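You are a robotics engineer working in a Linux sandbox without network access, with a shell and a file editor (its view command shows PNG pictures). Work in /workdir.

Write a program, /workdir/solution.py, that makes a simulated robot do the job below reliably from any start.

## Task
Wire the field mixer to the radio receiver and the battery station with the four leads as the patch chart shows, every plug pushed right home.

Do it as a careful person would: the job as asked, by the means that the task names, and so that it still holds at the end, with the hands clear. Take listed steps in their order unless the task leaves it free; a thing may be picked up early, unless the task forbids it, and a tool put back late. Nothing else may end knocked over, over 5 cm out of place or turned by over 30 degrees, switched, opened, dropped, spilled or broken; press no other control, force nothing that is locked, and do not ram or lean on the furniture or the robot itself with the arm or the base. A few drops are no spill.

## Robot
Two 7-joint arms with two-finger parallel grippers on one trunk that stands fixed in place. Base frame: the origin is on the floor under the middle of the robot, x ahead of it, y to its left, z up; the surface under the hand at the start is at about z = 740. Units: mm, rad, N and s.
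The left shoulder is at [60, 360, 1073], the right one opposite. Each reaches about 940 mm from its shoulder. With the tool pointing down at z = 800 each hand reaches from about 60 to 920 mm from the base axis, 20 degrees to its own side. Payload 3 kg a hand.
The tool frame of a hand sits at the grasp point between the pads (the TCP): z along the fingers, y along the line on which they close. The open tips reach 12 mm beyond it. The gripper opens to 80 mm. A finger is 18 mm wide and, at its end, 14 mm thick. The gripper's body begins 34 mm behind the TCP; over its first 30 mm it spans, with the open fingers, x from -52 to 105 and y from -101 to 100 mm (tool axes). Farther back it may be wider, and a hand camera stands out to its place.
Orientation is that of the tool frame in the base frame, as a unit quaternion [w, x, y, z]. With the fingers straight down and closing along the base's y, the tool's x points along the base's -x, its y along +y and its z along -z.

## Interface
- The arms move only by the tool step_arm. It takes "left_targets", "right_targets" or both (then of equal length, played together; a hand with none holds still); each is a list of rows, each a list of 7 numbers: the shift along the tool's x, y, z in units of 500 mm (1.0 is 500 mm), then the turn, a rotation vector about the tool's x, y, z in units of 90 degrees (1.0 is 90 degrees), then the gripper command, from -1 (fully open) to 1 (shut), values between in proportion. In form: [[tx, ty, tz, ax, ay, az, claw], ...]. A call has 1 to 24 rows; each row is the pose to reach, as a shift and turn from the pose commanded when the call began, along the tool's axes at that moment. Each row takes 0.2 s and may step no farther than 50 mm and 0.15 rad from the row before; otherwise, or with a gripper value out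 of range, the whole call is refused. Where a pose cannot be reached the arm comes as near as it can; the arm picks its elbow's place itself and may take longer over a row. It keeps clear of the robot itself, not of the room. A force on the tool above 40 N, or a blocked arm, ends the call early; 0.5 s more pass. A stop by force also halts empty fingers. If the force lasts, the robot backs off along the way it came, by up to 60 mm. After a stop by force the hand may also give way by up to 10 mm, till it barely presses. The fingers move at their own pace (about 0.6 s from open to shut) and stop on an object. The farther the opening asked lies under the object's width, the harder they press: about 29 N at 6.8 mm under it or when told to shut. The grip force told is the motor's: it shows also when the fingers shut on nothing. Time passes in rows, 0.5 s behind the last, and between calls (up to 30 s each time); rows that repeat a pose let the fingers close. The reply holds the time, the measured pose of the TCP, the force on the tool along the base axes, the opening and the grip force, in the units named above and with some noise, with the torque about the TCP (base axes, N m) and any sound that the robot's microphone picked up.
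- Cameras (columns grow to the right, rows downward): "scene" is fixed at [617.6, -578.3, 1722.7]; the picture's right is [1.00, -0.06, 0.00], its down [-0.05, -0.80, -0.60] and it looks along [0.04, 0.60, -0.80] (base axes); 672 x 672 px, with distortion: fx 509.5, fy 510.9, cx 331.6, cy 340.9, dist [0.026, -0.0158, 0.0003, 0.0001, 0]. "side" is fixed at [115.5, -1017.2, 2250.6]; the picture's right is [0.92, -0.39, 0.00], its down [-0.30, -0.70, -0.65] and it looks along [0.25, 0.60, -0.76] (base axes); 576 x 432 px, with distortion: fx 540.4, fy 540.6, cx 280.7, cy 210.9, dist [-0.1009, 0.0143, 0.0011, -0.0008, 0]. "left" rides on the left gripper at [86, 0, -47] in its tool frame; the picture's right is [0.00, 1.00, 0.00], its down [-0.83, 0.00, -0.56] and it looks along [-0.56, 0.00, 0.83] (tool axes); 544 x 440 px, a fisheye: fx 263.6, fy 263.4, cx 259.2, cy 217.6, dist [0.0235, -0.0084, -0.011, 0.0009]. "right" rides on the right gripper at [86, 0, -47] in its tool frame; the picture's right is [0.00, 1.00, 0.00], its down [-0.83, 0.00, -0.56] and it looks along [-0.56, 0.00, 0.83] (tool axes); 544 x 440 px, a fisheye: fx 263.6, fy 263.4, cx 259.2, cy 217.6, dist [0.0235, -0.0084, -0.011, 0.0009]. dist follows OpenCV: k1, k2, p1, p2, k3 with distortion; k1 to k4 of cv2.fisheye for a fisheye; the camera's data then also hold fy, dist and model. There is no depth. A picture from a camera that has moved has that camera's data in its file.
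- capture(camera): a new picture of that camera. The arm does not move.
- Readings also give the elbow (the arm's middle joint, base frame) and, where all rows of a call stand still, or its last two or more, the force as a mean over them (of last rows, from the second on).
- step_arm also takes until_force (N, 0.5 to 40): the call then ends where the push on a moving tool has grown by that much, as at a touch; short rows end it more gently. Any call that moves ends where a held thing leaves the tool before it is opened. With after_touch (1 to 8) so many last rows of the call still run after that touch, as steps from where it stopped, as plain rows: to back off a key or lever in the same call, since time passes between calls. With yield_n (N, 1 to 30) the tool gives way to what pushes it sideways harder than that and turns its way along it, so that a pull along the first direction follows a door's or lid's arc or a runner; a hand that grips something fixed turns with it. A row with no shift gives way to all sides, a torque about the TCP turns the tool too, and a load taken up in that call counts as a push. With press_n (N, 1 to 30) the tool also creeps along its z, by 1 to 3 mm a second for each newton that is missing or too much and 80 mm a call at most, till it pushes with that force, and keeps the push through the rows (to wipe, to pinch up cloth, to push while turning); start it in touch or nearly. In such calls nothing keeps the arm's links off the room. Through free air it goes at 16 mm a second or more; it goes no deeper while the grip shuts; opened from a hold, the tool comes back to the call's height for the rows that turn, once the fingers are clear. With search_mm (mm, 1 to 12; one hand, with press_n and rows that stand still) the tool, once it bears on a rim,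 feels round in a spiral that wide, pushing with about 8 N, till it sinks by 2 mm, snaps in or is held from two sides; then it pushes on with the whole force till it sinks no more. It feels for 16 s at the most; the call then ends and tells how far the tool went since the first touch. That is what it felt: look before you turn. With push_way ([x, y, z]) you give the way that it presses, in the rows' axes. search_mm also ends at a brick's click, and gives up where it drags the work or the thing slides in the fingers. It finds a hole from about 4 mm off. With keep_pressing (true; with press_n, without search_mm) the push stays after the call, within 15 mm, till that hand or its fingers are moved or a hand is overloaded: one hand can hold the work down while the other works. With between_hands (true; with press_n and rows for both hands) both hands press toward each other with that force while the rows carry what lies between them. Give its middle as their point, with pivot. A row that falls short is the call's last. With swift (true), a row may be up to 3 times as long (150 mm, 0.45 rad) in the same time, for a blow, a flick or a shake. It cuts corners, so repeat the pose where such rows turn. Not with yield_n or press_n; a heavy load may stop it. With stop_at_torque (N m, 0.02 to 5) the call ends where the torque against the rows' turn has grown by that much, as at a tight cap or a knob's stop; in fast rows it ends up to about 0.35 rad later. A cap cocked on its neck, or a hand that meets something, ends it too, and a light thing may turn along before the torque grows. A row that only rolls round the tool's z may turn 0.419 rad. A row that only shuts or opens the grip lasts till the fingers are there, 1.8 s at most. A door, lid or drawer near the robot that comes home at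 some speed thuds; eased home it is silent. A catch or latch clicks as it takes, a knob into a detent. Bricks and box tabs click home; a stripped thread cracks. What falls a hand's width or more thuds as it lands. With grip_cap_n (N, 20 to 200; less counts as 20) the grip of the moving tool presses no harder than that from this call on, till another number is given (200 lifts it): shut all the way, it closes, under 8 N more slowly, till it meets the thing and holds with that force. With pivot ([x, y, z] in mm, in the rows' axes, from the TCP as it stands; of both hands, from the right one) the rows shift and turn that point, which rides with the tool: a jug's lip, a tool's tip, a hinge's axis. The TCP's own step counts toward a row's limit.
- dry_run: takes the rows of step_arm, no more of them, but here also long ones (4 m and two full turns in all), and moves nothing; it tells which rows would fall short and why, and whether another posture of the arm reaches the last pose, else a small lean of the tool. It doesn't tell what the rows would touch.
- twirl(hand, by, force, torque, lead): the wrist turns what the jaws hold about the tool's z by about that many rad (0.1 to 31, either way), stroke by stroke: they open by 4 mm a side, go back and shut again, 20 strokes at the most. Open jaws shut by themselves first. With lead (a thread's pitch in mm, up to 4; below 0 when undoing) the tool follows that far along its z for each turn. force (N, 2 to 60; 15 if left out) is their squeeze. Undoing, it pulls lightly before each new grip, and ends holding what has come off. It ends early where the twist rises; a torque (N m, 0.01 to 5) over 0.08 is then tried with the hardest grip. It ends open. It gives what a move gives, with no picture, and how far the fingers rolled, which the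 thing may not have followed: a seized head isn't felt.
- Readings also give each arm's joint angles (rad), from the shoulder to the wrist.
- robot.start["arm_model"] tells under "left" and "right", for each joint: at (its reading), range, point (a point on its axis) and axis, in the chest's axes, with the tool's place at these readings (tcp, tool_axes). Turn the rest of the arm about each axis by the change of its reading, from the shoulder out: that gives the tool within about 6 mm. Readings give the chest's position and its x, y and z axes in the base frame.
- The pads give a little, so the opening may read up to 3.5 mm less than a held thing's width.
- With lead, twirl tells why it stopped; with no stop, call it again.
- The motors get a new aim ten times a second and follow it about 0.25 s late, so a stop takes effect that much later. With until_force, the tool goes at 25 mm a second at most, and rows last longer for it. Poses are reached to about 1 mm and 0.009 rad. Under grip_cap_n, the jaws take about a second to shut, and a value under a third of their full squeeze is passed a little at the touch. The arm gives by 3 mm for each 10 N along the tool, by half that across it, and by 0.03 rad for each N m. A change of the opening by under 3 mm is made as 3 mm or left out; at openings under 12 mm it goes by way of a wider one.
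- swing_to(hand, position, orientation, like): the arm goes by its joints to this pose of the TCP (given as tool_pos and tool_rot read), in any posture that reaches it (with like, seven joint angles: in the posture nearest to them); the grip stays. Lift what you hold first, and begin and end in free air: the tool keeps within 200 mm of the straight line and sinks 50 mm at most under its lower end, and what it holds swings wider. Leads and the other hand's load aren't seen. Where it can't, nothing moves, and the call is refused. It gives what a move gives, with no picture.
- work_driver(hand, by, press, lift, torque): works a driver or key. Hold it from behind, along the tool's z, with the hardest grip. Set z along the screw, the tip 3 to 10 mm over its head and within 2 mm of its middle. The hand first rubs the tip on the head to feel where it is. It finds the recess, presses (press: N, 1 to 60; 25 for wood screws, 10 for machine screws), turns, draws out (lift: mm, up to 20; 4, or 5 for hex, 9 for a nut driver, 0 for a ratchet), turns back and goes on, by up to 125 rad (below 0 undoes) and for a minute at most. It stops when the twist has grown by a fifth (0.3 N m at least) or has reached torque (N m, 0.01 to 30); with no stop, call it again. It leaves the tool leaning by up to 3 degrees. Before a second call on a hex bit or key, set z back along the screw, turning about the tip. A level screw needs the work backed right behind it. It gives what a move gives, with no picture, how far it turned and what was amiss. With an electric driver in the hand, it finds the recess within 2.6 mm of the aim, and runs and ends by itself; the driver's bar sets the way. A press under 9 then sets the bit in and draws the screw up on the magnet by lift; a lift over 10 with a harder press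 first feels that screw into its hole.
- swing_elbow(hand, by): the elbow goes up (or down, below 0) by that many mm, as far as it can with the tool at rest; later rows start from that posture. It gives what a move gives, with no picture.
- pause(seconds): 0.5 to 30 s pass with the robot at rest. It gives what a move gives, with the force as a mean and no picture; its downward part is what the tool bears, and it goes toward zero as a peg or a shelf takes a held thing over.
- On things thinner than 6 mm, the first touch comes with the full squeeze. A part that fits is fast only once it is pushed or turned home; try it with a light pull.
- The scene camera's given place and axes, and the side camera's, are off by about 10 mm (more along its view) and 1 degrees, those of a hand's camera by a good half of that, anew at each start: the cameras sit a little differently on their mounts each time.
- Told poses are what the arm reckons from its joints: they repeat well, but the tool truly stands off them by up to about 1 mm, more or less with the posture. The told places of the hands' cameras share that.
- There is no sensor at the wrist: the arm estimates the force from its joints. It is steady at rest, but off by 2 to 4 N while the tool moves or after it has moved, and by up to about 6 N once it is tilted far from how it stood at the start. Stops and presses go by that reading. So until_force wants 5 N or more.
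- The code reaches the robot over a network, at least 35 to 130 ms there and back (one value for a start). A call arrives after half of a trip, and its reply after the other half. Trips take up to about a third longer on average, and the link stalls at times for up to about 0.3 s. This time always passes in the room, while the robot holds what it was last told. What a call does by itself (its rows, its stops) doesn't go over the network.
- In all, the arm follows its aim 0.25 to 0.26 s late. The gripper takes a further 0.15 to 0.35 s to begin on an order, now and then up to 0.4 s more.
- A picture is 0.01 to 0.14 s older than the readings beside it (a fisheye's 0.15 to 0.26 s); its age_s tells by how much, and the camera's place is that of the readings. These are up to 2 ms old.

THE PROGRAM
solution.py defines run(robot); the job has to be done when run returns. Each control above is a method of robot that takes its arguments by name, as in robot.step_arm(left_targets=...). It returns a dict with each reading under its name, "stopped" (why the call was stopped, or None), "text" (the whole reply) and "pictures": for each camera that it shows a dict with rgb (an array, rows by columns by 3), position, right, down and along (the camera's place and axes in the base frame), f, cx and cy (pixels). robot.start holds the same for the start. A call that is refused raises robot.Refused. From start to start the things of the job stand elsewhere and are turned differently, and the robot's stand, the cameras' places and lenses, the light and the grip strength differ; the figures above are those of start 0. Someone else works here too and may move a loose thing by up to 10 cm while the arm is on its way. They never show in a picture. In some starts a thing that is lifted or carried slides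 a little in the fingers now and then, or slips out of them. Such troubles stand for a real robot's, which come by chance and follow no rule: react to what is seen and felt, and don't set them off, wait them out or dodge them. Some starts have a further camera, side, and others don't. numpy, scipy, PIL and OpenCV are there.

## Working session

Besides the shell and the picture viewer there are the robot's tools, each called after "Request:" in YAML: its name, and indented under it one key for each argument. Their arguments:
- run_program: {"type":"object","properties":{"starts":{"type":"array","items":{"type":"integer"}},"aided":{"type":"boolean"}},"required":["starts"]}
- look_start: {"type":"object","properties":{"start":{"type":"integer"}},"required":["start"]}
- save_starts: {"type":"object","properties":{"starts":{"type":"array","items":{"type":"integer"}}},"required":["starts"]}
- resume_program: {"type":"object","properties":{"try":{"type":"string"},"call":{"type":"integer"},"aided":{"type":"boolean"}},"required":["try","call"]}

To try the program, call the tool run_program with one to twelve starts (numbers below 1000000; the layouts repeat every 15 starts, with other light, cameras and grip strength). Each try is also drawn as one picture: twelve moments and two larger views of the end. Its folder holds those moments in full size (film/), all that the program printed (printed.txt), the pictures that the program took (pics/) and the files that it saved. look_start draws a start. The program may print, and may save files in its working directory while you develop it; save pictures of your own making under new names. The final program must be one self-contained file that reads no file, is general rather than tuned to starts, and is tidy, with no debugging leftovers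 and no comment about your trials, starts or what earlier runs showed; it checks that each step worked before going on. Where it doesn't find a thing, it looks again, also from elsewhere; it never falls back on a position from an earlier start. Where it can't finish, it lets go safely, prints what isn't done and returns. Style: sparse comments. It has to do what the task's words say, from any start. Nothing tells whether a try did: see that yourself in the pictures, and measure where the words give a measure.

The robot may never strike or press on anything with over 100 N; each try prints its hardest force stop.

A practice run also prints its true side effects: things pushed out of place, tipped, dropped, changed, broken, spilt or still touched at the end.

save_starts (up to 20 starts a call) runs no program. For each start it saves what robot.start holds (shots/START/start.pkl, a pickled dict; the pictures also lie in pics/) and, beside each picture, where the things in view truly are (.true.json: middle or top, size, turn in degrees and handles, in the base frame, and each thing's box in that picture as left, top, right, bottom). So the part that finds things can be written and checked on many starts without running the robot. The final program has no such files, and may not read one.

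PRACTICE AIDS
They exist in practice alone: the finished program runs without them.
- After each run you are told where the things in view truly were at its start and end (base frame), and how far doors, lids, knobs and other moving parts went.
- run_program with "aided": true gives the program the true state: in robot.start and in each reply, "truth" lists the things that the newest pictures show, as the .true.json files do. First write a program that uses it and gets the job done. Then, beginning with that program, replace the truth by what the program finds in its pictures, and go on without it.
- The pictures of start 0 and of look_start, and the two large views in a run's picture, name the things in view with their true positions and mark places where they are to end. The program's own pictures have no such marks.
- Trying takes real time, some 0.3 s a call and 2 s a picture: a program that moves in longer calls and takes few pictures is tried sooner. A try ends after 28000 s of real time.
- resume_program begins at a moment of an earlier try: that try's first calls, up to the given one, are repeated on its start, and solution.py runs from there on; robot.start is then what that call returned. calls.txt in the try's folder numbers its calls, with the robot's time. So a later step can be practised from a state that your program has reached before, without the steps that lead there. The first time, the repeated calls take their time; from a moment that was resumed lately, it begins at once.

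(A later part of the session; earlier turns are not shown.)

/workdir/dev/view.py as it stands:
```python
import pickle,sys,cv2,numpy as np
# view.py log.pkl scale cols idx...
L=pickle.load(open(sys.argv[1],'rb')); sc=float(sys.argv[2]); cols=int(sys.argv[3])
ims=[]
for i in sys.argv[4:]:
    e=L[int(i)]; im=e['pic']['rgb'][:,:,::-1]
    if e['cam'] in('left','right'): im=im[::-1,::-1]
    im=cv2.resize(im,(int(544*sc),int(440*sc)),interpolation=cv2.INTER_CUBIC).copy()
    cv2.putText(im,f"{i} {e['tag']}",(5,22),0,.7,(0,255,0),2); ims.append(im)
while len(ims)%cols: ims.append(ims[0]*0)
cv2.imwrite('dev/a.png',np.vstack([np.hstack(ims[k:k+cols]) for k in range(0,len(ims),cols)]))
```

View /workdir/dev/a.png

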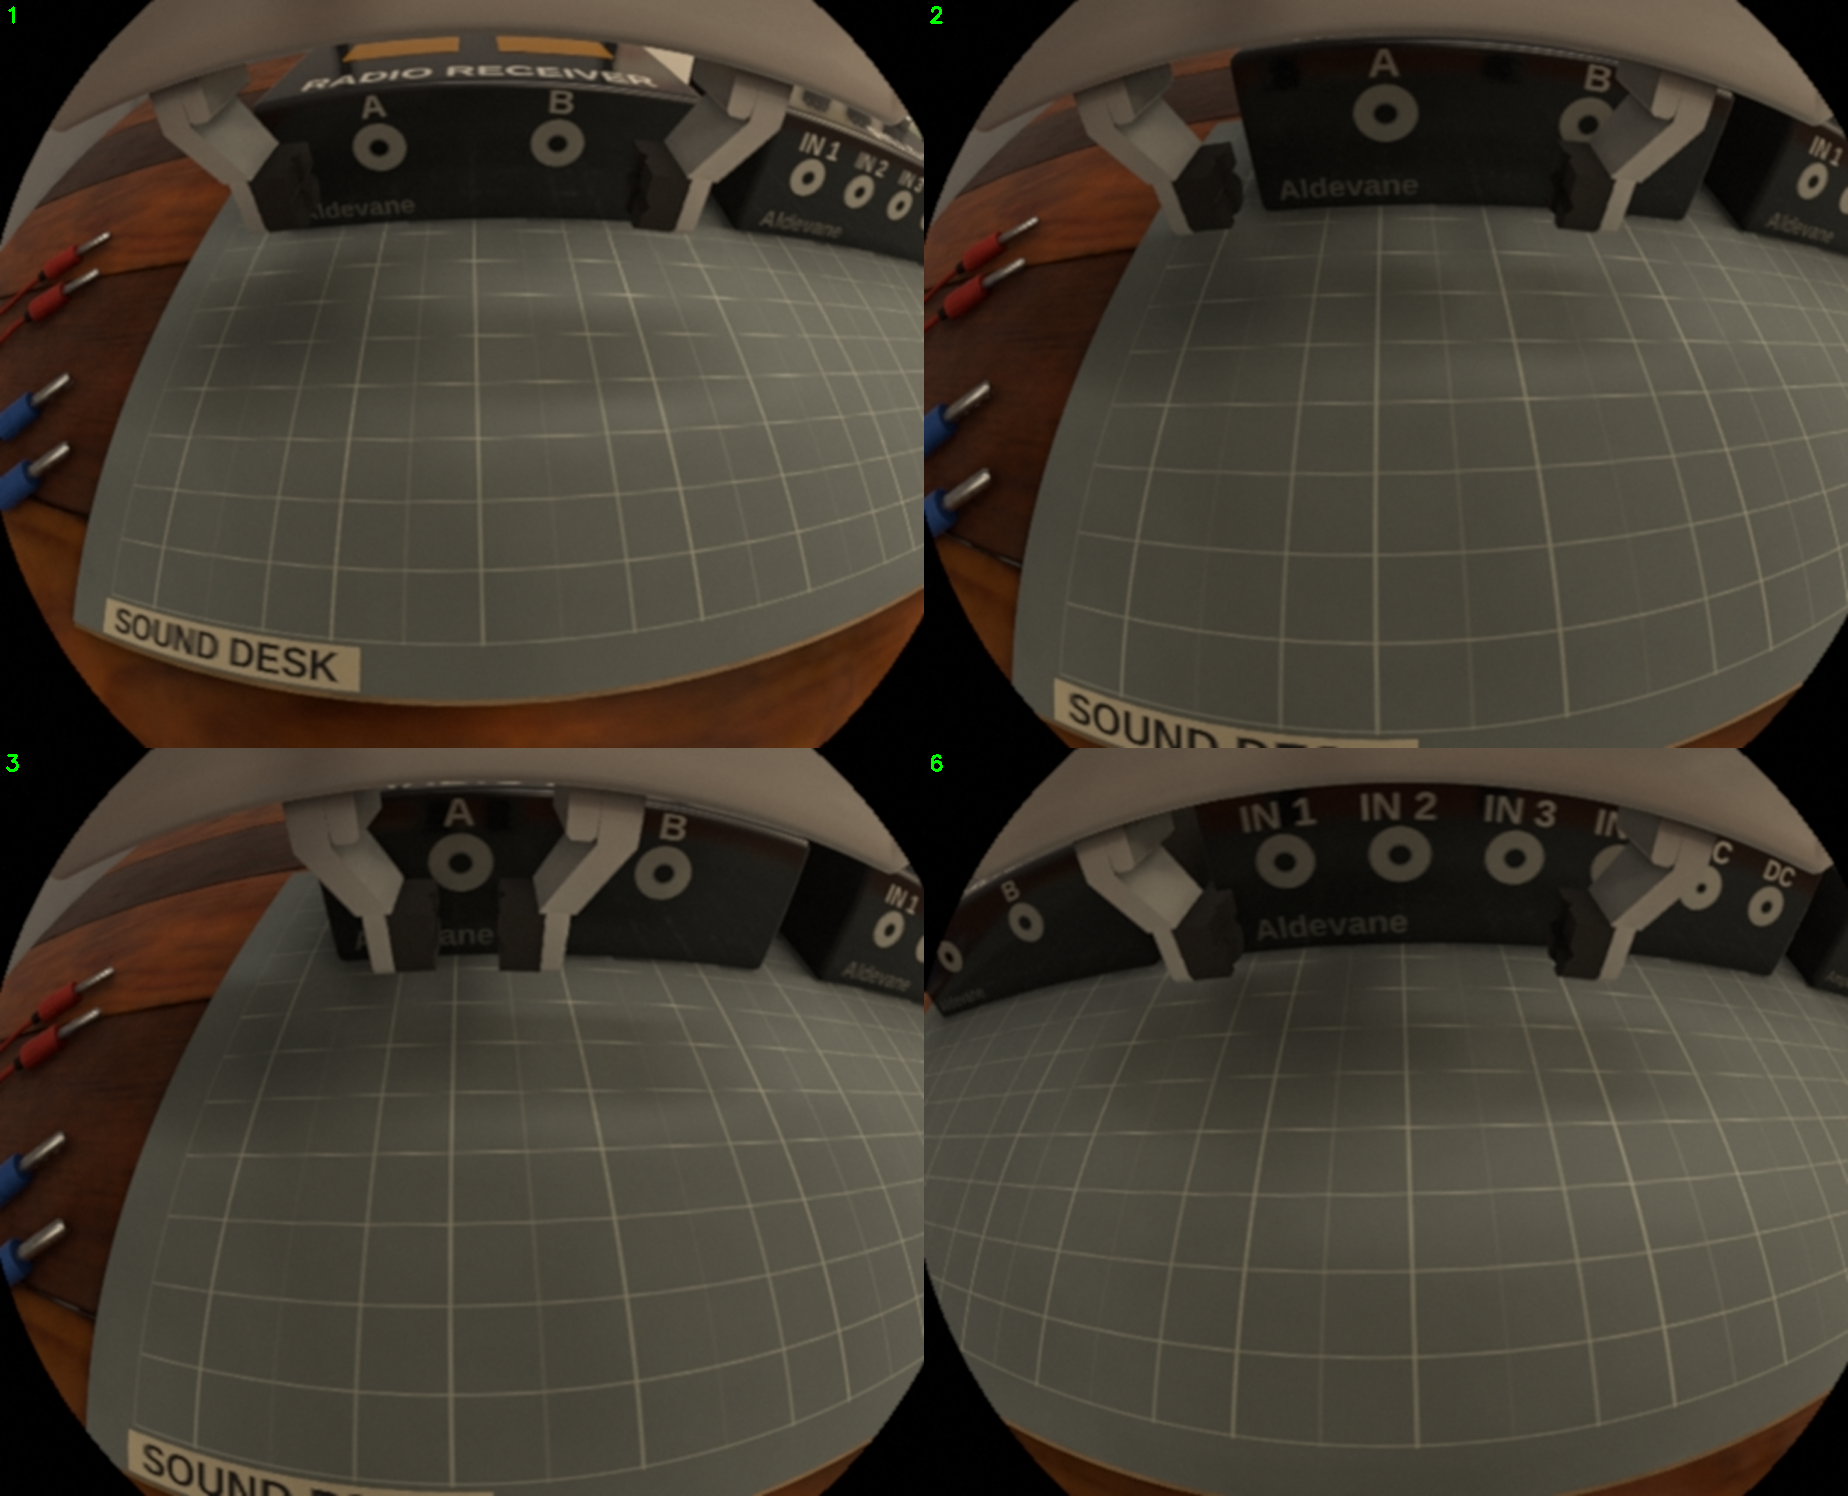

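```bash
cd /workdir; python3 dev/view.py runs/002_start0/log.pkl 1.7 2 11 17 18 14
python3 - <<'E'
import pickle,cv2,numpy as np
L=pickle.load(open('/workdir/runs/002_start0/log.pkl','rb'))
a=L[8]['pic']['rgb'][130:380,180:430,::-1]; b=L[15]['pic']['rgb'][180:430,180:430,::-1]
cv2.imwrite('/workdir/dev/b.png',cv2.resize(np.hstack([a,b]),None,fx=3,fy=3,interpolation=cv2.INTER_CUBIC))
E
```

```text
(no output)
```

View /workdir/dev/a.png

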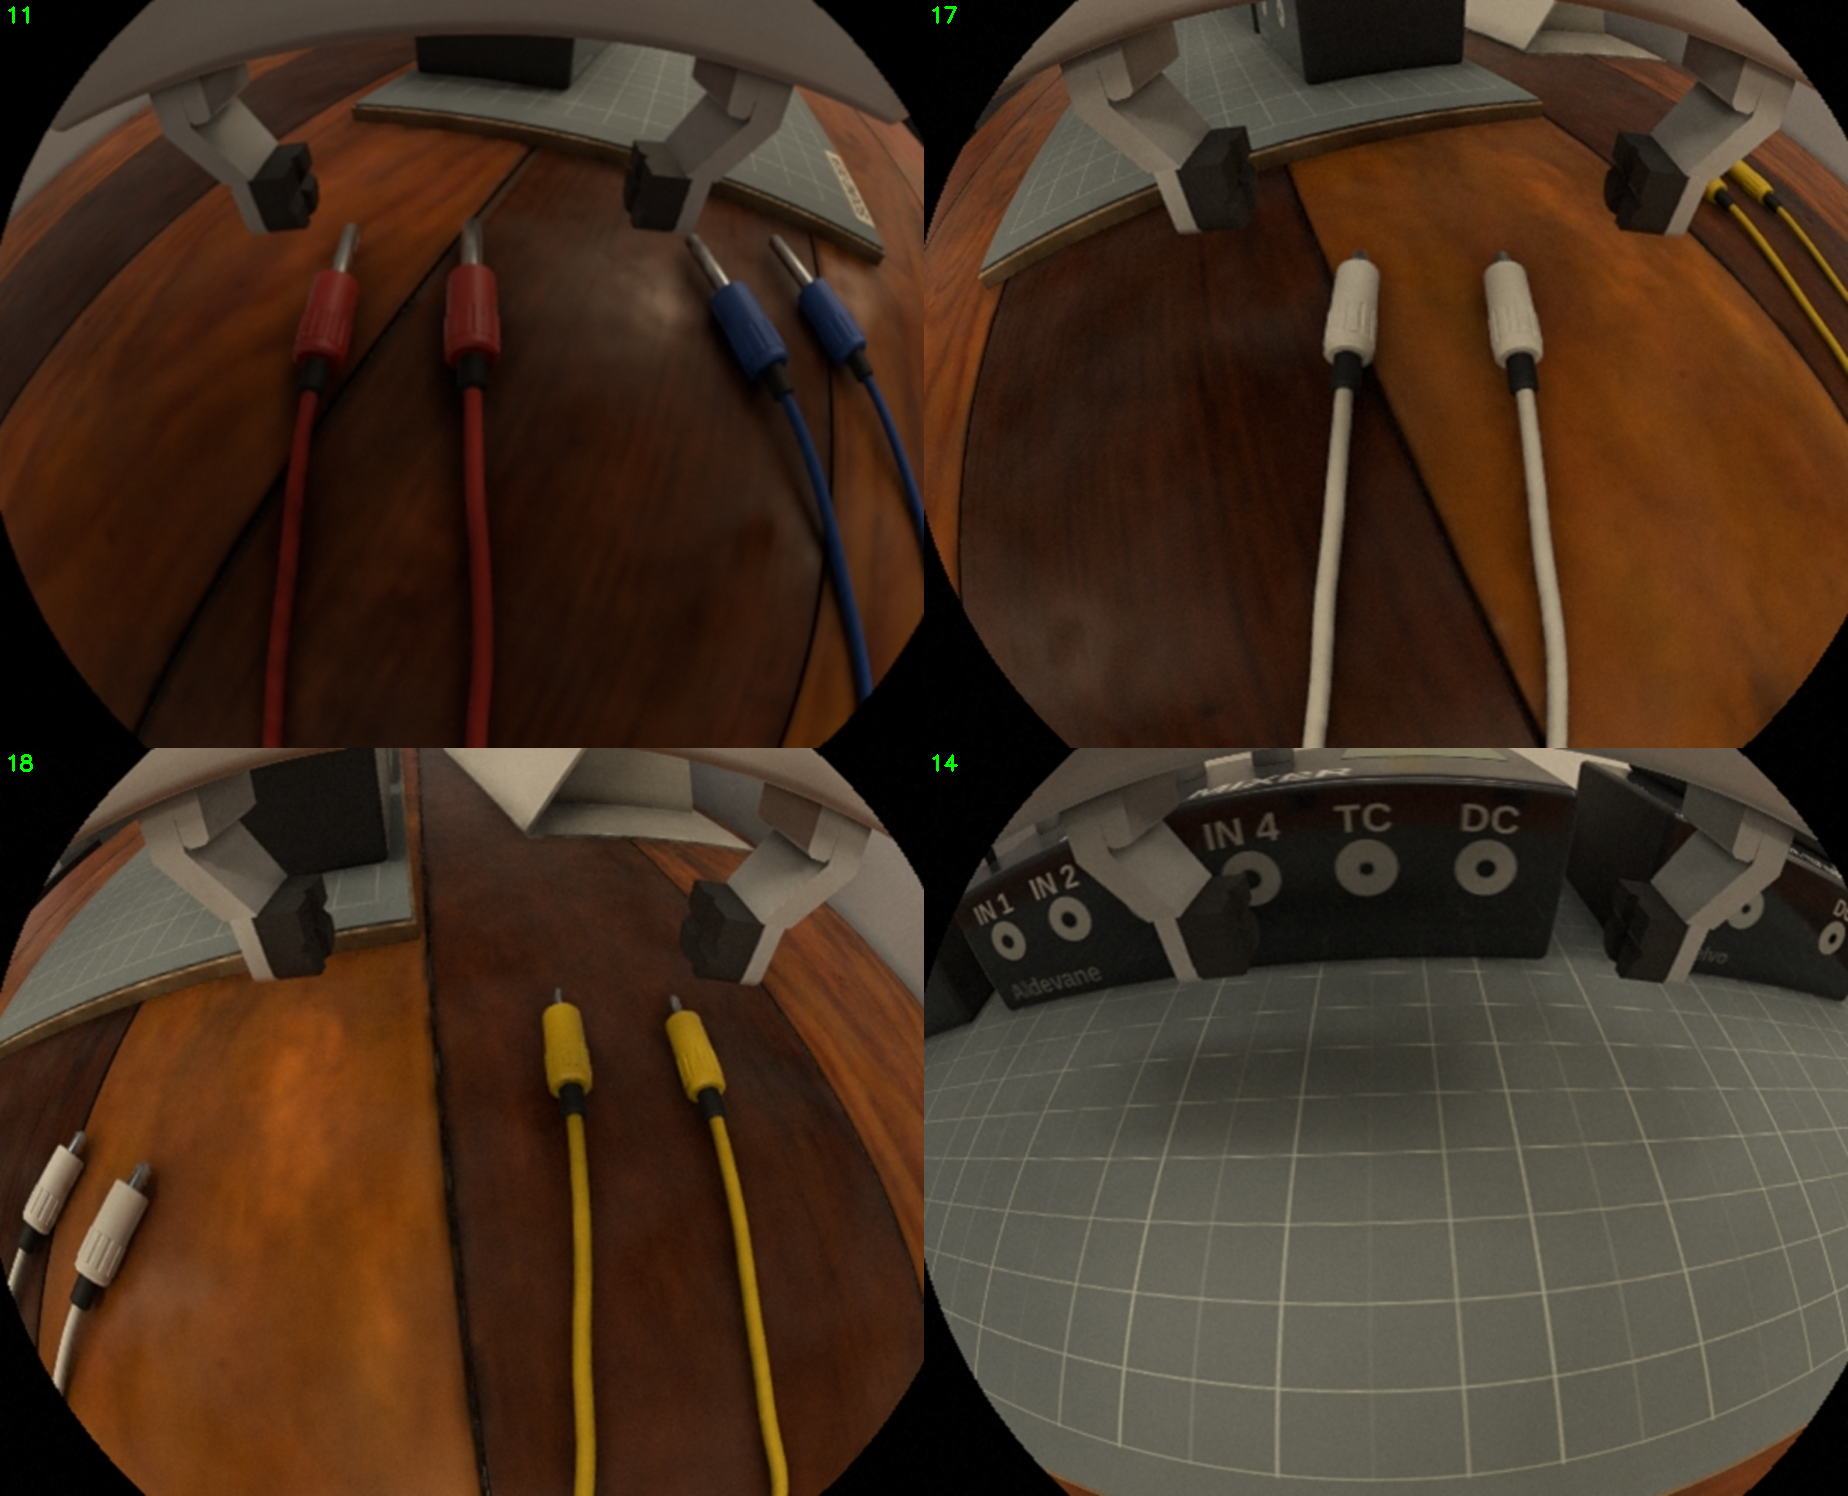

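View /workdir/dev/b.png

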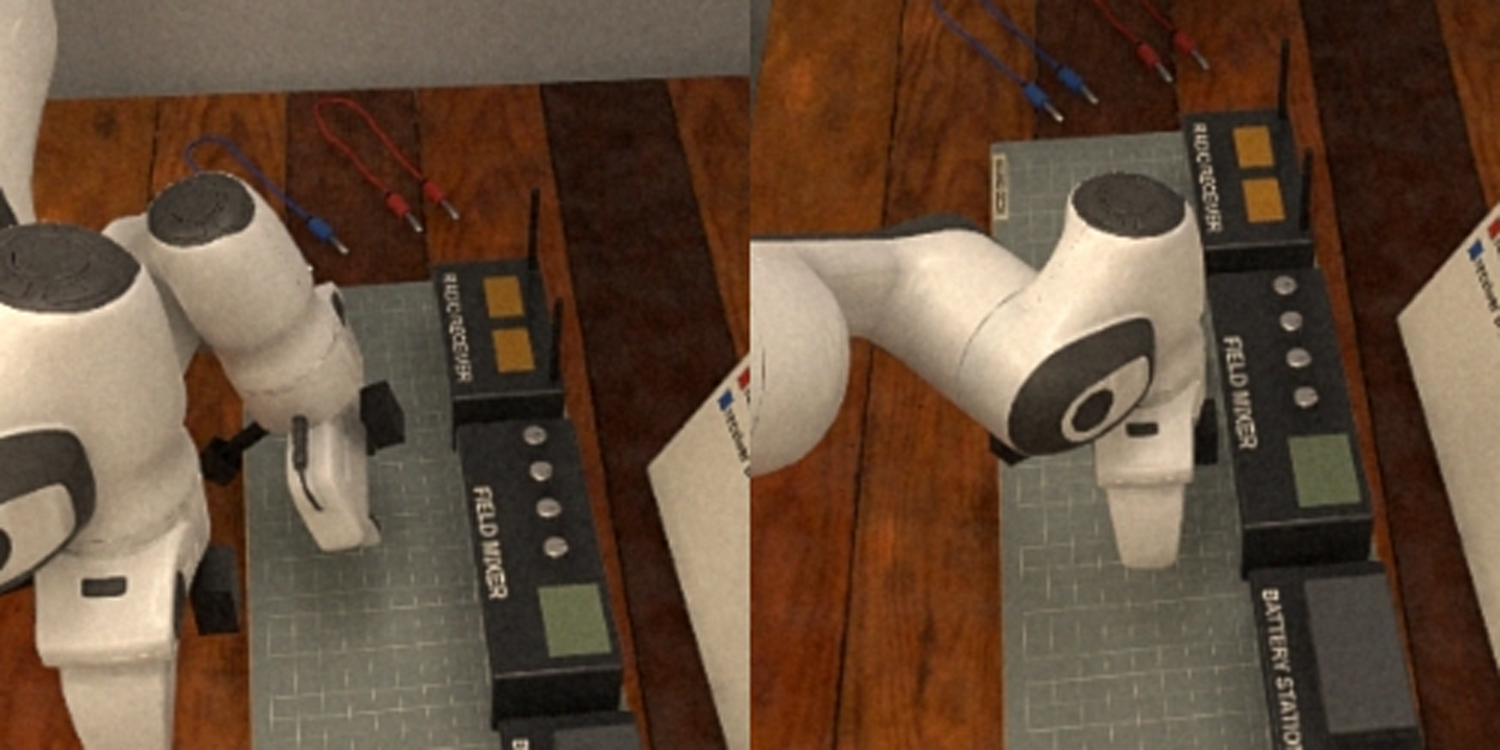

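```bash
cd /workdir; cat > dev/geo1.py <<'E'
import pickle,numpy as np,cv2
from scipy.optimize import least_squares
from scipy.spatial.transform import Rotation as Rot
from scipy.ndimage import map_coordinates
np.set_printoptions(precision=2,suppress=True,linewidth=160)
L=pickle.load(open('runs/002_start0/log.pkl','rb'))
def cam(p,d=np.zeros(6)):
    R=np.array([p['right'],p['down'],p['along']]).T
    u,_,v=np.linalg.svd(R);R=u@v
    return np.array(p['position'])+R@d[:3],R@Rot.from_rotvec(d[3:6]).as_matrix()
def proj(p,X,d=np.zeros(6)):
    c,R=cam(p,d); q=(X-c)@R
    r=np.hypot(q[...,0],q[...,1]); th=np.arctan2(r,q[...,2]); k=p['dist']
    s=th*(1+k[0]*th**2+k[1]*th**4+k[2]*th**6+k[3]*th**8)/r
    if len(d)>6: return np.stack([p['f']*(1+d[6])*s*q[...,0]+p['cx']+d[7],p['fy']*(1+d[6])*s*q[...,1]+p['cy']+d[8]],-1)
    return np.stack([p['f']*s*q[...,0]+p['cx'],p['fy']*s*q[...,1]+p['cy']],-1)
yaw=np.radians(2.2); n=np.array([np.cos(yaw),np.sin(yaw),0]); a=np.array([-n[1],n[0],0]); up=np.array([0,0,1.])
O=np.array([732,211,751.])-49*n
if __name__=='__main__':
    ims=[]
    for i in [0,1,2,5,6,7,12,13,14]:
        p=L[i]['pic']
        U,V=np.meshgrid(np.arange(360,-360,-.4),np.arange(90,-5,-.4))
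        X=O+U[...,None]*a+V[...,None]*up
        m=proj(p,X).astype(np.float32)
        ims.append(cv2.remap(p['rgb'][:,:,::-1],m,None,cv2.INTER_LINEAR))
    cv2.imwrite('dev/a.png',cv2.resize(np.vstack(ims),None,fx=.8,fy=.8))
E
python3 dev/geo1.py
```

```text
(no output)
```

View /workdir/dev/a.png

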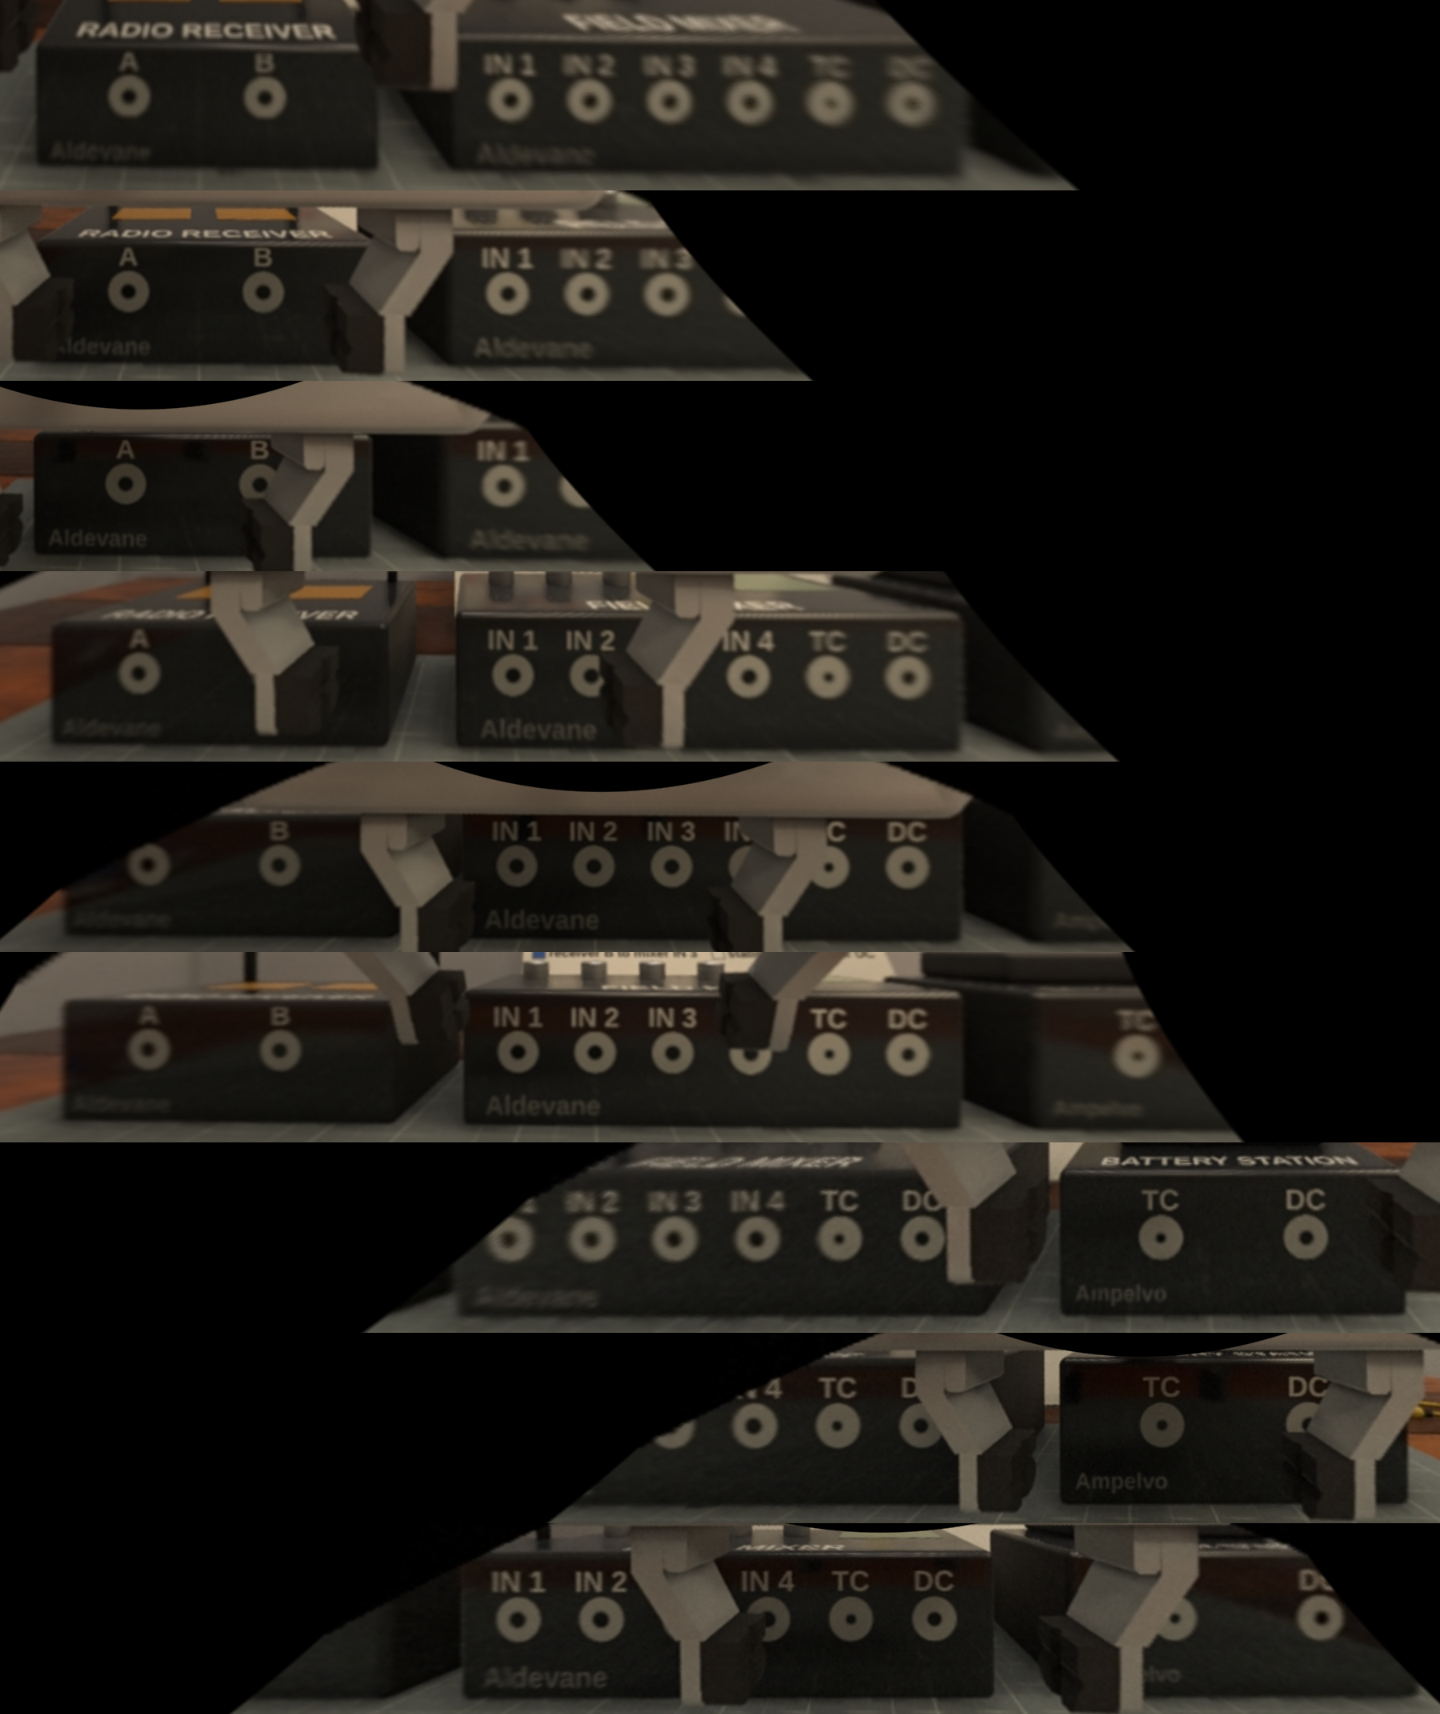

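```bash
cd /workdir; cat > dev/geo2.py <<'E'
from geo1 import *
US=np.array([290,220,100,60,20,-20,-60,-100,-215,-285.])
def ring(p,C):
    s=.35; g=np.arange(-70,71)*s
    U,V=np.meshgrid(g,g)
    m=proj(p,C+U[...,None]*a+V[...,None]*up).astype(np.float32)
    gray=p['rgb'].astype(np.float32).mean(2)
    P=cv2.remap(gray,m,None,cv2.INTER_CUBIC)
    t=np.arange(-38,39)*s; r=np.hypot(*np.meshgrid(t,t))
    T=cv2.GaussianBlur(((r<10.5)&(r>3)).astype(np.float32),(0,0),2)
    S=cv2.matchTemplate(P,T,cv2.TM_CCOEFF_NORMED)
    _,sc,_,(i,j)=cv2.minMaxLoc(S)
    if sc<.8: return None
    c=np.array([g[i+38],g[j+38]])
    an=np.linspace(0,2*np.pi,48,endpoint=False); D=np.stack([np.cos(an),np.sin(an)],1); rr=np.arange(7.5,13.01,.1)
    for it in range(2):
        Q=c+D[:,None]*rr[None,:,None]
        pr=map_coordinates(cv2.GaussianBlur(P,(0,0),1),[Q[...,1]/s+70,Q[...,0]/s+70],order=1)
        gr=np.maximum(-np.diff(pr,axis=1),0); gr=np.maximum(gr-.4*gr.max(1,keepdims=True),0)
        e=(gr*(rr[1:]-.05)).sum(1)/(gr.sum(1)+1e-9)
        f=least_squares(lambda x:D@x[:2]+x[2]-e,[0,0,10.5],loss='cauchy',f_scale=.15); c=c+f.x[:2]
    res=np.sqrt(np.mean(f.fun**2))
    if res>.3: return None
    return proj(p,C+c[0]*a+c[1]*up),sc,f.x[2],res
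obs=[]
for i in [0,1,2,3,4,5,6,7,12,13,14]:
    for k,u in enumerate(US):
        r=ring(L[i]['pic'],O+u*a+40*up)
        if r: obs.append((i,k,r[0])); print(i,k,np.round(r[1:],2),end=' | ')
print()
def f(x,free):
    X=x[18:].reshape(10,3)
    r=[proj(L[i]['pic'],X[k],x[:9 if free else 6] if L[i]['cam']=='left' else x[9:18 if free else 15])-m for i,k,m in obs]
    return np.concatenate(r+[x[:3]/5*.3,x[3:6]/.01*.3,x[9:12]/5*.3,x[12:15]/.01*.3,x[6:9]*.01,x[15:18]*.01])
for free in (0,1):
    x0=np.concatenate([np.zeros(18),(O+US[:,None]*a+40*up).ravel()])
    s=least_squares(f,x0,args=(free,),x_scale='jac')
    print('rms',np.sqrt(np.mean(s.fun[:2*len(obs)]**2)))
    for b in(0,9): print(s.x[b:b+3],np.degrees(s.x[b+3:b+6]),s.x[b+6]*100,s.x[b+7:b+9])
    X=s.x[18:].reshape(10,3); print((X-O)@np.array([a,n,up]).T)
E
PYTHONPATH=dev python3 dev/geo2.py
```

```text
Traceback (most recent call last):
  File "/workdir/dev/geo2.py", line 1, in <module>
    from geo1 import *
  File "/workdir/dev/geo1.py", line 1, in <module>
    import pickle,numpy as np,cv2
ModuleNotFoundError: No module named 'cv2'
```

```bash
cd /workdir; echo $PYTHONPATH; python3 dev/geo2.py
```

```text
0 0 [ 0.98 10.32  0.09] | 0 1 [ 0.97 10.39  0.12] | 0 2 [ 0.95 10.48  0.12] | 0 3 [ 0.95 10.7   0.16] | 0 4 [ 0.95 10.72  0.2 ] | 0 5 [ 0.95 10.84  0.16] | 0 6 [ 0.94 10.73  0.18] | 1 0 [ 0.97 10.25  0.05] | 1 1 [ 0.96 10.3   0.05] | 1 2 [ 0.96 10.53  0.07] | 1 3 [ 0.95 10.62  0.15] | 1 4 [ 0.96 10.73  0.16] | 2 0 [ 0.96 10.12  0.04] | 2 2 [ 0.96 10.43  0.07] | 3 0 [ 0.95 10.23  0.1 ] | 3 1 [ 0.86 10.36  0.06] | 3 2 [ 0.96 10.54  0.09] | 4 1 [ 0.96 10.34  0.05] | 4 2 [ 0.96 10.55  0.08] | 5 0 [ 0.97 10.23  0.06] | 5 2 [ 0.95 10.33  0.1 ] | 5 5 [ 0.96 10.59  0.07] | 5 6 [ 0.98 10.55  0.09] | 5 7 [ 0.97 10.64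  0.13] | 6 0 [ 0.94 10.17  0.21] | 6 1 [ 0.96 10.13  0.07] | 6 2 [ 0.95 10.2   0.1 ] | 6 3 [ 0.96 10.34  0.05] | 6 4 [ 0.97 10.34  0.05] | 6 7 [ 0.98 10.6   0.07] | 7 0 [ 0.98 10.19  0.07] | 7 1 [ 0.97 10.16  0.05] | 7 2 [ 0.95 10.25  0.09] | 7 3 [ 0.95 10.37  0.05] | 7 4 [ 0.96 10.37  0.05] | 7 6 [ 0.98 10.45  0.06] | 7 7 [ 0.98 10.59  0.1 ] | 7 8 [ 0.96 10.83  0.2 ] | 12 3 [ 0.92 11.15  0.13] | 12 4 [ 0.93 11.04  0.09] | 12 5 [ 0.93 11.    0.08] | 12 6 [ 0.97 10.97  0.11] | 12 7 [ 0.89 11.03  0.16] | 12 8 [ 0.96 11.05  0.09] | 12 9 [ 0.94 11.06  0.1 ] | 13 5 [ 0.91 11.12  0.09] | 13 6 [ 0.96 11.08  0.08] | 13 8 [ 0.95 11.1   0.06] | 14 2 [ 0.92 11.07  0.08] | 14 3 [ 0.91 11.11  0.05] | 14 6 [ 0.96 11.01  0.1 ] | 14 7 [ 0.94 11.07  0.05] | 
rms 0.3926140643371891
[-6.55 -1.88 -5.99] [ 0.62  0.58 -0.55] 1.0755617456151818e-09 [0. 0.]
[4.9  0.12 9.42] [-0.12 -0.03 -0.07] -2.4693045457377215e-09 [-0. -0.]
[[   293.41     -0.96     38.64]
 [   223.75     -0.36     38.08]
 [    98.95     -0.04     37.67]
 [    58.82     -0.29     37.81]
 [    18.78     -0.38     38.01]
 [   -20.93     -0.53     37.93]
 [   -60.9      -0.7      37.98]
 [  -100.88     -0.64     37.88]
 [  -215.53     -0.44     38.87]
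 [ -9544.05  23514.27 -13607.54]]
rms 0.3792864367514256
[-5.91 -2.   -6.15] [ 0.84  1.07 -0.59] 0.0647394398807711 [ 2.4  -1.05]
[ 4.42 -0.31  8.62] [ 0.2   0.14 -0.28] 0.648115062993858 [-0.46 -2.55]
[[ 293.91   -0.54   38.46]
 [ 224.17   -0.2    37.98]
 [  99.42   -0.     37.69]
 [  59.3    -0.16   37.75]
 [  19.22   -0.21   37.93]
 [ -20.47   -0.41   37.91]
 [ -60.4    -0.6    38.01]
 [-100.31   -0.64   37.97]
 [-215.02   -0.47   39.05]
 [-339.72  143.83  -43.91]]
```

```bash
cd /workdir; cat > dev/core0.py <<'E'
import numpy as np, cv2, pickle, time
from scipy.ndimage import map_coordinates
from scipy.optimize import least_squares
from scipy.spatial.transform import Rotation as Rot
np.set_printoptions(precision=2,suppress=True,linewidth=200)
UP=np.array([0,0,1.])
US=np.array([294.5,224.5,100,60,20,-20,-60,-100,-214.5,-284.5])
def attitude(yaw=0,tilt=0,roll=0):
    return Rot.from_euler('ZYX',[yaw,-tilt,roll],degrees=True).as_matrix()@np.diag([-1.,1,-1])
def hd(y): return np.array([np.cos(np.radians(y)),np.sin(np.radians(y)),0])
class View:
    def __init__(s,pic,off):
        s.pic=pic; s.off=off; s.rgb=pic['rgb']
        u,_,v=np.linalg.svd(np.array([pic['right'],pic['down'],pic['along']]).T); s.R0=u@v
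        s.gray=pic['rgb'].astype(np.float32).mean(2)
    def pose(s,off=None):
        d=s.off if off is None else off
        return s.pic['position']+s.R0@d[:3], s.R0@Rot.from_rotvec(d[3:]).as_matrix()
    def project(s,X,off=None):
        c,R=s.pose(off); q=(X-c)@R; p=s.pic
        r=np.hypot(q[...,0],q[...,1])+1e-9; th=np.arctan2(r,q[...,2]); k=p['dist']
        g=th*(1+k[0]*th**2+k[1]*th**4+k[2]*th**6+k[3]*th**8)/r
        return np.stack([p['f']*g*q[...,0]+p['cx'],p['fy']*g*q[...,1]+p['cy']],-1)
def ring(v,C,a,reach=12):
    s=.35; n=int(reach/s)+38; g=np.arange(-n,n+1)*s
    U,V=np.meshgrid(g,g)
    P=cv2.remap(v.gray,v.project(C+U[...,None]*a+V[...,None]*UP).astype(np.float32),None,cv2.INTER_CUBIC)
    t=np.arange(-38,39)*s; r=np.hypot(*np.meshgrid(t,t))
    T=cv2.GaussianBlur(((r<10.6)&(r>3)).astype(np.float32),(0,0),2)
    _,sc,_,(i,j)=cv2.minMaxLoc(cv2.matchTemplate(P,T,cv2.TM_CCOEFF_NORMED))
    if sc<.85: return None
    c=np.array([g[i+38],g[j+38]])
    an=np.linspace(0,2*np.pi,48,endpoint=False); D=np.stack([np.cos(an),np.sin(an)],1); rr=np.arange(7.5,13.01,.1)
    P=cv2.GaussianBlur(P,(0,0),1)
    for it in range(2):
        Q=c+D[:,None]*rr[None,:,None]
        pr=map_coordinates(P,[Q[...,1]/s+n,Q[...,0]/s+n],order=1)
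        gr=np.maximum(-np.diff(pr,axis=1),0); gr=np.maximum(gr-.4*gr.max(1,keepdims=True),0)
        e=(gr*(rr[1:]-.05)).sum(1)/(gr.sum(1)+1e-9)
        f=least_squares(lambda x:D@x[:2]+x[2]-e,[0,0,10.5],loss='cauchy',f_scale=.15); c=c+f.x[:2]
    if np.sqrt(np.mean(f.fun**2))>.25: return None
    return v.project(C+c[0]*a+c[1]*UP)
LOG=[]
class Arm:
    def __init__(s,robot,name):
        s.r=robot; s.n=name; s.off=np.zeros(6); s.width=80; s.read(robot.start); s.cp,s.cR=s.p,s.R
    def read(s,o):
        n=s.n; s.o=o; q=o[n+'_tool_rot']
        s.p=np.array(o[n+'_tool_pos'],float); s.R=Rot.from_quat([*q[1:],q[0]]).as_matrix()
        s.F=np.array(o[n+'_ft_force']); s.opening=o[n+'_opening']
    def show(s,tag):
        o=s.o;n=s.n
        extra=[l for l in o['text'].split('\n') if not l.startswith(('t:','left','right','chest'))]
        print(tag,'t',o['t'],s.p,'err',s.p-s.cp,Rot.from_matrix(s.R@np.diag([-1.,1,-1])).as_euler('ZYX',degrees=True),'F',s.F,'T',o[n+'_torque'],'op',s.opening,o[n+'_gripper_force'],extra,flush=True)
    def rows(s,poses,**kw):
        rows=[[*(s.cR.T@(p-s.cp)/500),*(Rot.from_matrix(s.cR.T@R).as_rotvec()/(np.pi/2)),1-s.width/40] for p,R in poses]
        o=s.r.step_arm(**{s.n+'_targets':[[float(x) for x in r] for r in rows]},**kw); s.read(o)
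        s.cp,s.cR=poses[-1]
        s.show('rows%d'%len(rows))
        if o['stopped'] or 'press_n' in kw or np.linalg.norm(s.p-s.cp)>12: s.cp,s.cR=s.p,s.R
        return o
    def go(s,p,R=None,step=40,hold=0,**kw):
        R=s.cR if R is None else R; p=np.array(p,float)
        w=Rot.from_matrix(s.cR.T@R).as_rotvec()
        n=int(max(1,np.ceil(np.linalg.norm(p-s.cp)/step),np.ceil(np.linalg.norm(w)/.13)))
        P=[(s.cp+(p-s.cp)*k/n,s.cR@Rot.from_rotvec(w*k/n).as_matrix()) for k in range(1,n+1)]+[(p,R)]*hold
        for k in range(0,len(P),24):
            o=s.rows(P[k:k+24],**kw)
            if o['stopped']: break
        return o
    def grip(s,w,**kw):
        s.width=w; return s.rows([(s.cp,s.cR)],**kw)
    def pause(s,t=.5):
        s.read(s.r.pause(seconds=t)); s.show('pause')
    def look(s,tag='',cam=None):
        o=s.r.capture(camera=cam or s.n); pic=o['pictures'][cam or s.n]
        LOG.append(dict(tag=tag,cam=cam or s.n,pic=pic,p=s.p,R=s.R,off=s.off.copy(),truth=o.get('truth'),opening=s.opening))
        print('pic',len(LOG)-1,tag)
        return View(pic,s.off) if not cam else None
def save(): pickle.dump(LOG,open('log.pkl','wb'))
def calibrate(arm,pan,u0):
    obs=[]
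    for du,d,z,yaw,tilt,roll in [(0,130,900,0,0,0),(60,110,850,-35,0,0),(-60,110,850,35,0,0),(0,90,850,0,28,0),(0,100,860,0,10,22),(0,100,860,0,10,-22),(0,70,840,0,-5,0),(40,60,810,0,8,0)]:
        a=hd(pan[3]+90);n=hd(pan[3]);p=pan[:3]+a*(u0+du)-n*d;p[2]=z
        arm.go(p,attitude(pan[3]+yaw,tilt,roll),hold=3); v=arm.look('cal')
        for k,u in enumerate(US):
            m=ring(v,pan[:3]+a*u,a)
            if m is not None: obs.append((v,k,m))
    def f(x):
        a=hd(x[9]+90)
        return np.concatenate([v.project(x[6:9]+a*US[k],x[:6])-m for v,k,m in obs]+[x[:3]/6*.3,x[3:6]/.012*.3])
    s=least_squares(f,np.r_[np.zeros(6),pan],x_scale='jac')
    arm.off[:]=s.x[:6]; print('cal',len(obs),s.x[:3],np.degrees(s.x[3:6]),s.x[6:],np.sqrt(np.mean(s.fun**2)))
    return s.x[6:]
E
cat dev/core0.py > solution.py; cat >> solution.py <<'E'
def run(robot):
    L=Arm(robot,'left'); Rr=Arm(robot,'right')
    Rr.go([400,-400,1020])
    pan=calibrate(L,np.array([683,209,789,2.2]),120)
    L.go([560,466,900],attitude(),hold=2); L.pause(); L.pause()
    h=-66; c=np.array([650,720,747.])-12*hd(h)
    L.width=36
    L.go(c+[0,0,100],attitude(h,6)); L.look('above')
    L.go(c+[0,0,25],hold=2); L.look('near')
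    L.go(c+[0,0,-2],step=3,until_force=5); L.pause()
    L.go(L.p+[0,0,1],hold=2); L.look('down')
    L.grip(0); L.pause(); L.look('gripped')
    L.go(L.cp+[0,0,60],step=15,hold=2); L.look('lifted'); L.look('l1','scene')
    L.go([520,560,830],attitude(-45,6),step=20,hold=2); L.look('carry'); L.look('l2','scene')
    L.go([520,350,830],attitude(0,6),step=20,hold=2); L.look('carry'); L.look('l3','scene')
    S=pan[:3]+hd(pan[3]+90)*100
    L.go(S-hd(pan[3])*60+[0,0,7.5],attitude(pan[3],6),step=20,hold=2); L.pause(); L.look('front'); L.look('l4','scene')
    print(pan)
    save()
E
```

```text
(no output)
```

Request:
run_program:
  starts: [0]
  aided: true

```text
start 0: the program ran to its end; ended at 50 s after 44 calls; force stops 0; side effects: wr red lead a is still touched; picture: runs/003_start0/film.png
truly, at the start (base frame, mm): red lead middle [612.0, 847.0, 743.0]; red plug middle [650.0, 720.0, 747.0], turned 24.0 degrees; red plug middle [688.0, 738.0, 747.0], turned 24.0 degrees; blue lead middle [483.0, 786.0, 743.0]; blue plug middle [537.0, 665.0, 747.0], turned 32.0 degrees; blue plug middle [572.0, 688.0, 747.0], turned 32.0 degrees; yellow lead middle [851.0, -386.0, 743.0]; yellow plug middle [849.0, -261.0, 746.0], turned 173.0 degrees; yellow plug middle [891.0, -267.0, 746.0], turned 173.0 degrees; white lead middle [644.0, -414.0, 743.0]; white plug middle [671.0, -294.0, 746.0], turned 158.0 degrees; white plug middle [709.0, -310.0, 746.0], turned 158.0 degrees; radio receiver middle [722.0, 466.0, 826.0], turned -88.0 degrees; battery station middle [741.0, -38.0, 797.0], turned -88.0 degrees; work board middle [647.0, 208.0, 745.0], turned -88.0 degrees; field mixer middle [732.0, 211.0, 793.0], turned -88.0 degrees
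truly, at the end (base frame, mm): red lead middle [533.0, 470.0, 764.0]; red plug middle [628.0, 307.0, 791.0], turned -138.0 degrees; red plug middle [546.0, 692.0, 749.0], turned 149.0 degrees; blue lead middle [485.0, 758.0, 743.0]; blue plug middle [531.0, 647.0, 747.0], turned 28.0 degrees; blue plug middle [554.0, 636.0, 747.0], turned -150.0 degrees; yellow lead middle [851.0, -386.0, 743.0]; yellow plug middle [849.0, -261.0, 746.0], turned 173.0 degrees; yellow plug middle [891.0, -267.0, 746.0], turned 173.0 degrees; white lead middle [644.0, -414.0, 743.0]; white plug middle [671.0, -294.0, 746.0], turned 158.0 degrees; white plug middle [709.0, -310.0, 746.0], turned 158.0 degrees; work board middle [647.0, 208.0, 745.0], turned -88.0 degrees; field mixer middle [732.0, 211.0, 793.0], turned -88.0 degrees; radio receiver middle [722.0, 466.0, 826.0], turned -88.0 degrees; patch chart middle [957.0, 150.0, 873.0], turned -86.0 degrees
-8.15 -0.06] F [-0.2 -1.6 -3.1] T [0.16, -0.27, 0.04] op 80.1 0.0 []
pic 7 cal
cal 47 [-3.97 -3.37 -6.94] [-0.11  0.43 -0.53] [681.65 210.04 790.91   2.19] 0.1771892501480227
rows6 t 24.0 [560.1 465.7 900.2] err [ 0.1 -0.3  0.2] [-0.    0.11 -0.11] F [-0.1 -1.2 -2.3] T [0.02, 0.05, -0.12] op 80.1 0.0 []
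pause t 25.1 [560.2 465.7 900.1] err [ 0.2 -0.3  0.1] [-0.    0.11 -0.11] F [ 0.  -1.1 -2.7] T [0.04, 0.03, -0.1] op 80.1 0.1 []
pause t 26.2 [560.2 465.7 900.2] err [ 0.2 -0.3  0.2] [-0.    0.11 -0.11] F [ 0.  -1.2 -2.7] T [0.03, 0.03, -0.1] op 80.1 0.0 []
rows9 t 28.6 [645.1 730.4 847.5] err [-0.02 -0.56  0.5 ] [-66.12  -5.97  -0.35] F [ 0.2 -1.3  0.6] T [0.04, 0.07, -0.06] op 36.4 0.1 []
pic 8 above
rows4 t 30.1 [645.1 730.5 771.7] err [-0.02 -0.46 -0.3 ] [-65.87  -5.91  -0.27] F [-0.3 -2.2 -1.8] T [0.08, -0.09, -0.09] op 36.4 0.1 []
pic 9 near
rows9 t 32.5 [645.4 730.8 753. ] err [ 0.28 -0.16  8.  ] [-65.87  -5.91  -0.27] F [ 0.5 -2.4 -2.1] T [0.28, 0.1, 0.05] op 36.4 0.1 ["stopped in row 9 (left hand): the force on the tool changed by as much as was asked; the commanded pose now lies on the row's line, as far along as the tool got"]
pause t 33.6 [645.5 730.8 753. ] err [0.1 0.  0. ] [-65.87  -5.91  -0.27] F [ 0.4 -2.4 -1.8] T [0.28, 0.1, 0.04] op 36.4 0.0 []
rows3 t 34.8 [645.3 730.8 754. ] err [-0.2  0.   0. ] [-65.87  -5.91  -0.27] F [ 1.4 -0.7 -3.1] T [0.16, 0.19, 0.02] op 36.4 0.0 []
pic 10 down
rows1 t 36.1 [645.3 730.8 753.9] err [-0.2  0.  -0.1] [-65.87  -5.91  -0.27] F [ 1.5 -0.7 -3. ] T [0.16, 0.2, 0.03] op 12.8 29.0 []
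pause t 37.2 [645.3 730.8 753.9] err [-0.2  0.  -0.1] [-65.87  -5.91  -0.27] F [ 1.4 -0.7 -3. ] T [0.18, 0.21, -0.01] op 12.8 29.2 []
pic 11 gripped
rows6 t 39.1 [644.5 731.2 813.4] err [-1.   0.4 -0.6] [-65.87  -5.91  -0.27] F [ 0.7 -2.1 -2.9] T [0.18, 0.15, -0.28] op 12.8 28.8 []
pic 12 lifted
pic 13 l1
rows13 t 42.5 [518.4 560.4 828.9] err [-1.6  0.4 -1.1] [-45.39  -6.24   0.25] F [-0.6  0.3 -2.2] T [0.06, -0.01, 0.19] op 12.8 29.1 []
pic 14 carry
pic 15 l2
rows13 t 46.0 [518.6 350.1 828.7] err [-1.4  0.1 -1.3] [-0.45 -6.31 -0.09] F [-0.9  1.5 -0.7] T [-0.2, -0.19, -0.1] op 12.8 28.8 []
pic 16 carry
pic 17 l3
rows8 t 48.4 [616.9 307.3 798. ] err [-0.98 -0.38 -0.41] [ 2.07 -6.31  0.  ] F [ 0.2 -2.6 -1.9] T [0.25, -0.05, 0.03] op 12.8 29.6 []
pause t 49.5 [616.7 307.4 797.9] err [-1.18 -0.28 -0.51] [ 2.18 -6.19 -0.  ] F [ 0.2 -2.7 -1.9] T [0.26, -0.05, 0.05] op 12.8 29.3 []
pic 18 front
pic 19 l4
[681.65 210.04 790.91   2.19]
```

```bash
cd /workdir; python3 dev/view.py runs/003_start0/log.pkl 1.2 3 10 11 12 14 16 18
python3 - <<'E'
import pickle,cv2,numpy as np
L=pickle.load(open('/workdir/runs/003_start0/log.pkl','rb'))
cv2.imwrite('/workdir/dev/b.png',cv2.resize(np.hstack([L[i]['pic']['rgb'][140:380,180:400,::-1] for i in (13,15,17,19)]),None,fx=2.2,fy=2.2,interpolation=cv2.INTER_CUBIC))
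for e in L[11:]:
    print(e['tag'],[(t['name'],t['centre'],t.get('yaw'),t.get('tilt')) for t in e['truth'] if 'red plug' in t['name']])
E
```

```text
gripped [('red plug', [650.0, 720.0, 747.0], 162.0, 90), ('red plug', [688.0, 738.0, 747.0], 24.0, 90)]
lifted [('red plug', [649.0, 720.0, 806.0], 160.0, 90), ('red plug', [688.0, 738.0, 747.0], 25.0, 90)]
l1 [('red plug', [649.0, 720.0, 806.0], 161.0, 90), ('red plug', [688.0, 738.0, 747.0], 25.0, 90)]
carry [('red plug', [527.0, 552.0, 822.0], -176.0, 91), ('red plug', [696.0, 739.0, 747.0], 89.0, 90)]
l2 [('red plug', [527.0, 552.0, 822.0], -176.0, 91), ('red plug', [696.0, 739.0, 747.0], 89.0, 90)]
carry [('red plug', [530.0, 350.0, 822.0], -147.0, 91), ('red plug', [560.0, 707.0, 748.0], 143.0, 81)]
l3 [('red plug', [530.0, 350.0, 822.0], -147.0, 91), ('red plug', [560.0, 707.0, 748.0], 143.0, 81)]
front [('red plug', [628.0, 307.0, 791.0], -138.0, 91), ('red plug', [546.0, 692.0, 749.0], 149.0, 80)]
l4 [('red plug', [628.0, 307.0, 791.0], -138.0, 91), ('red plug', [546.0, 692.0, 749.0], 149.0, 80)]
```

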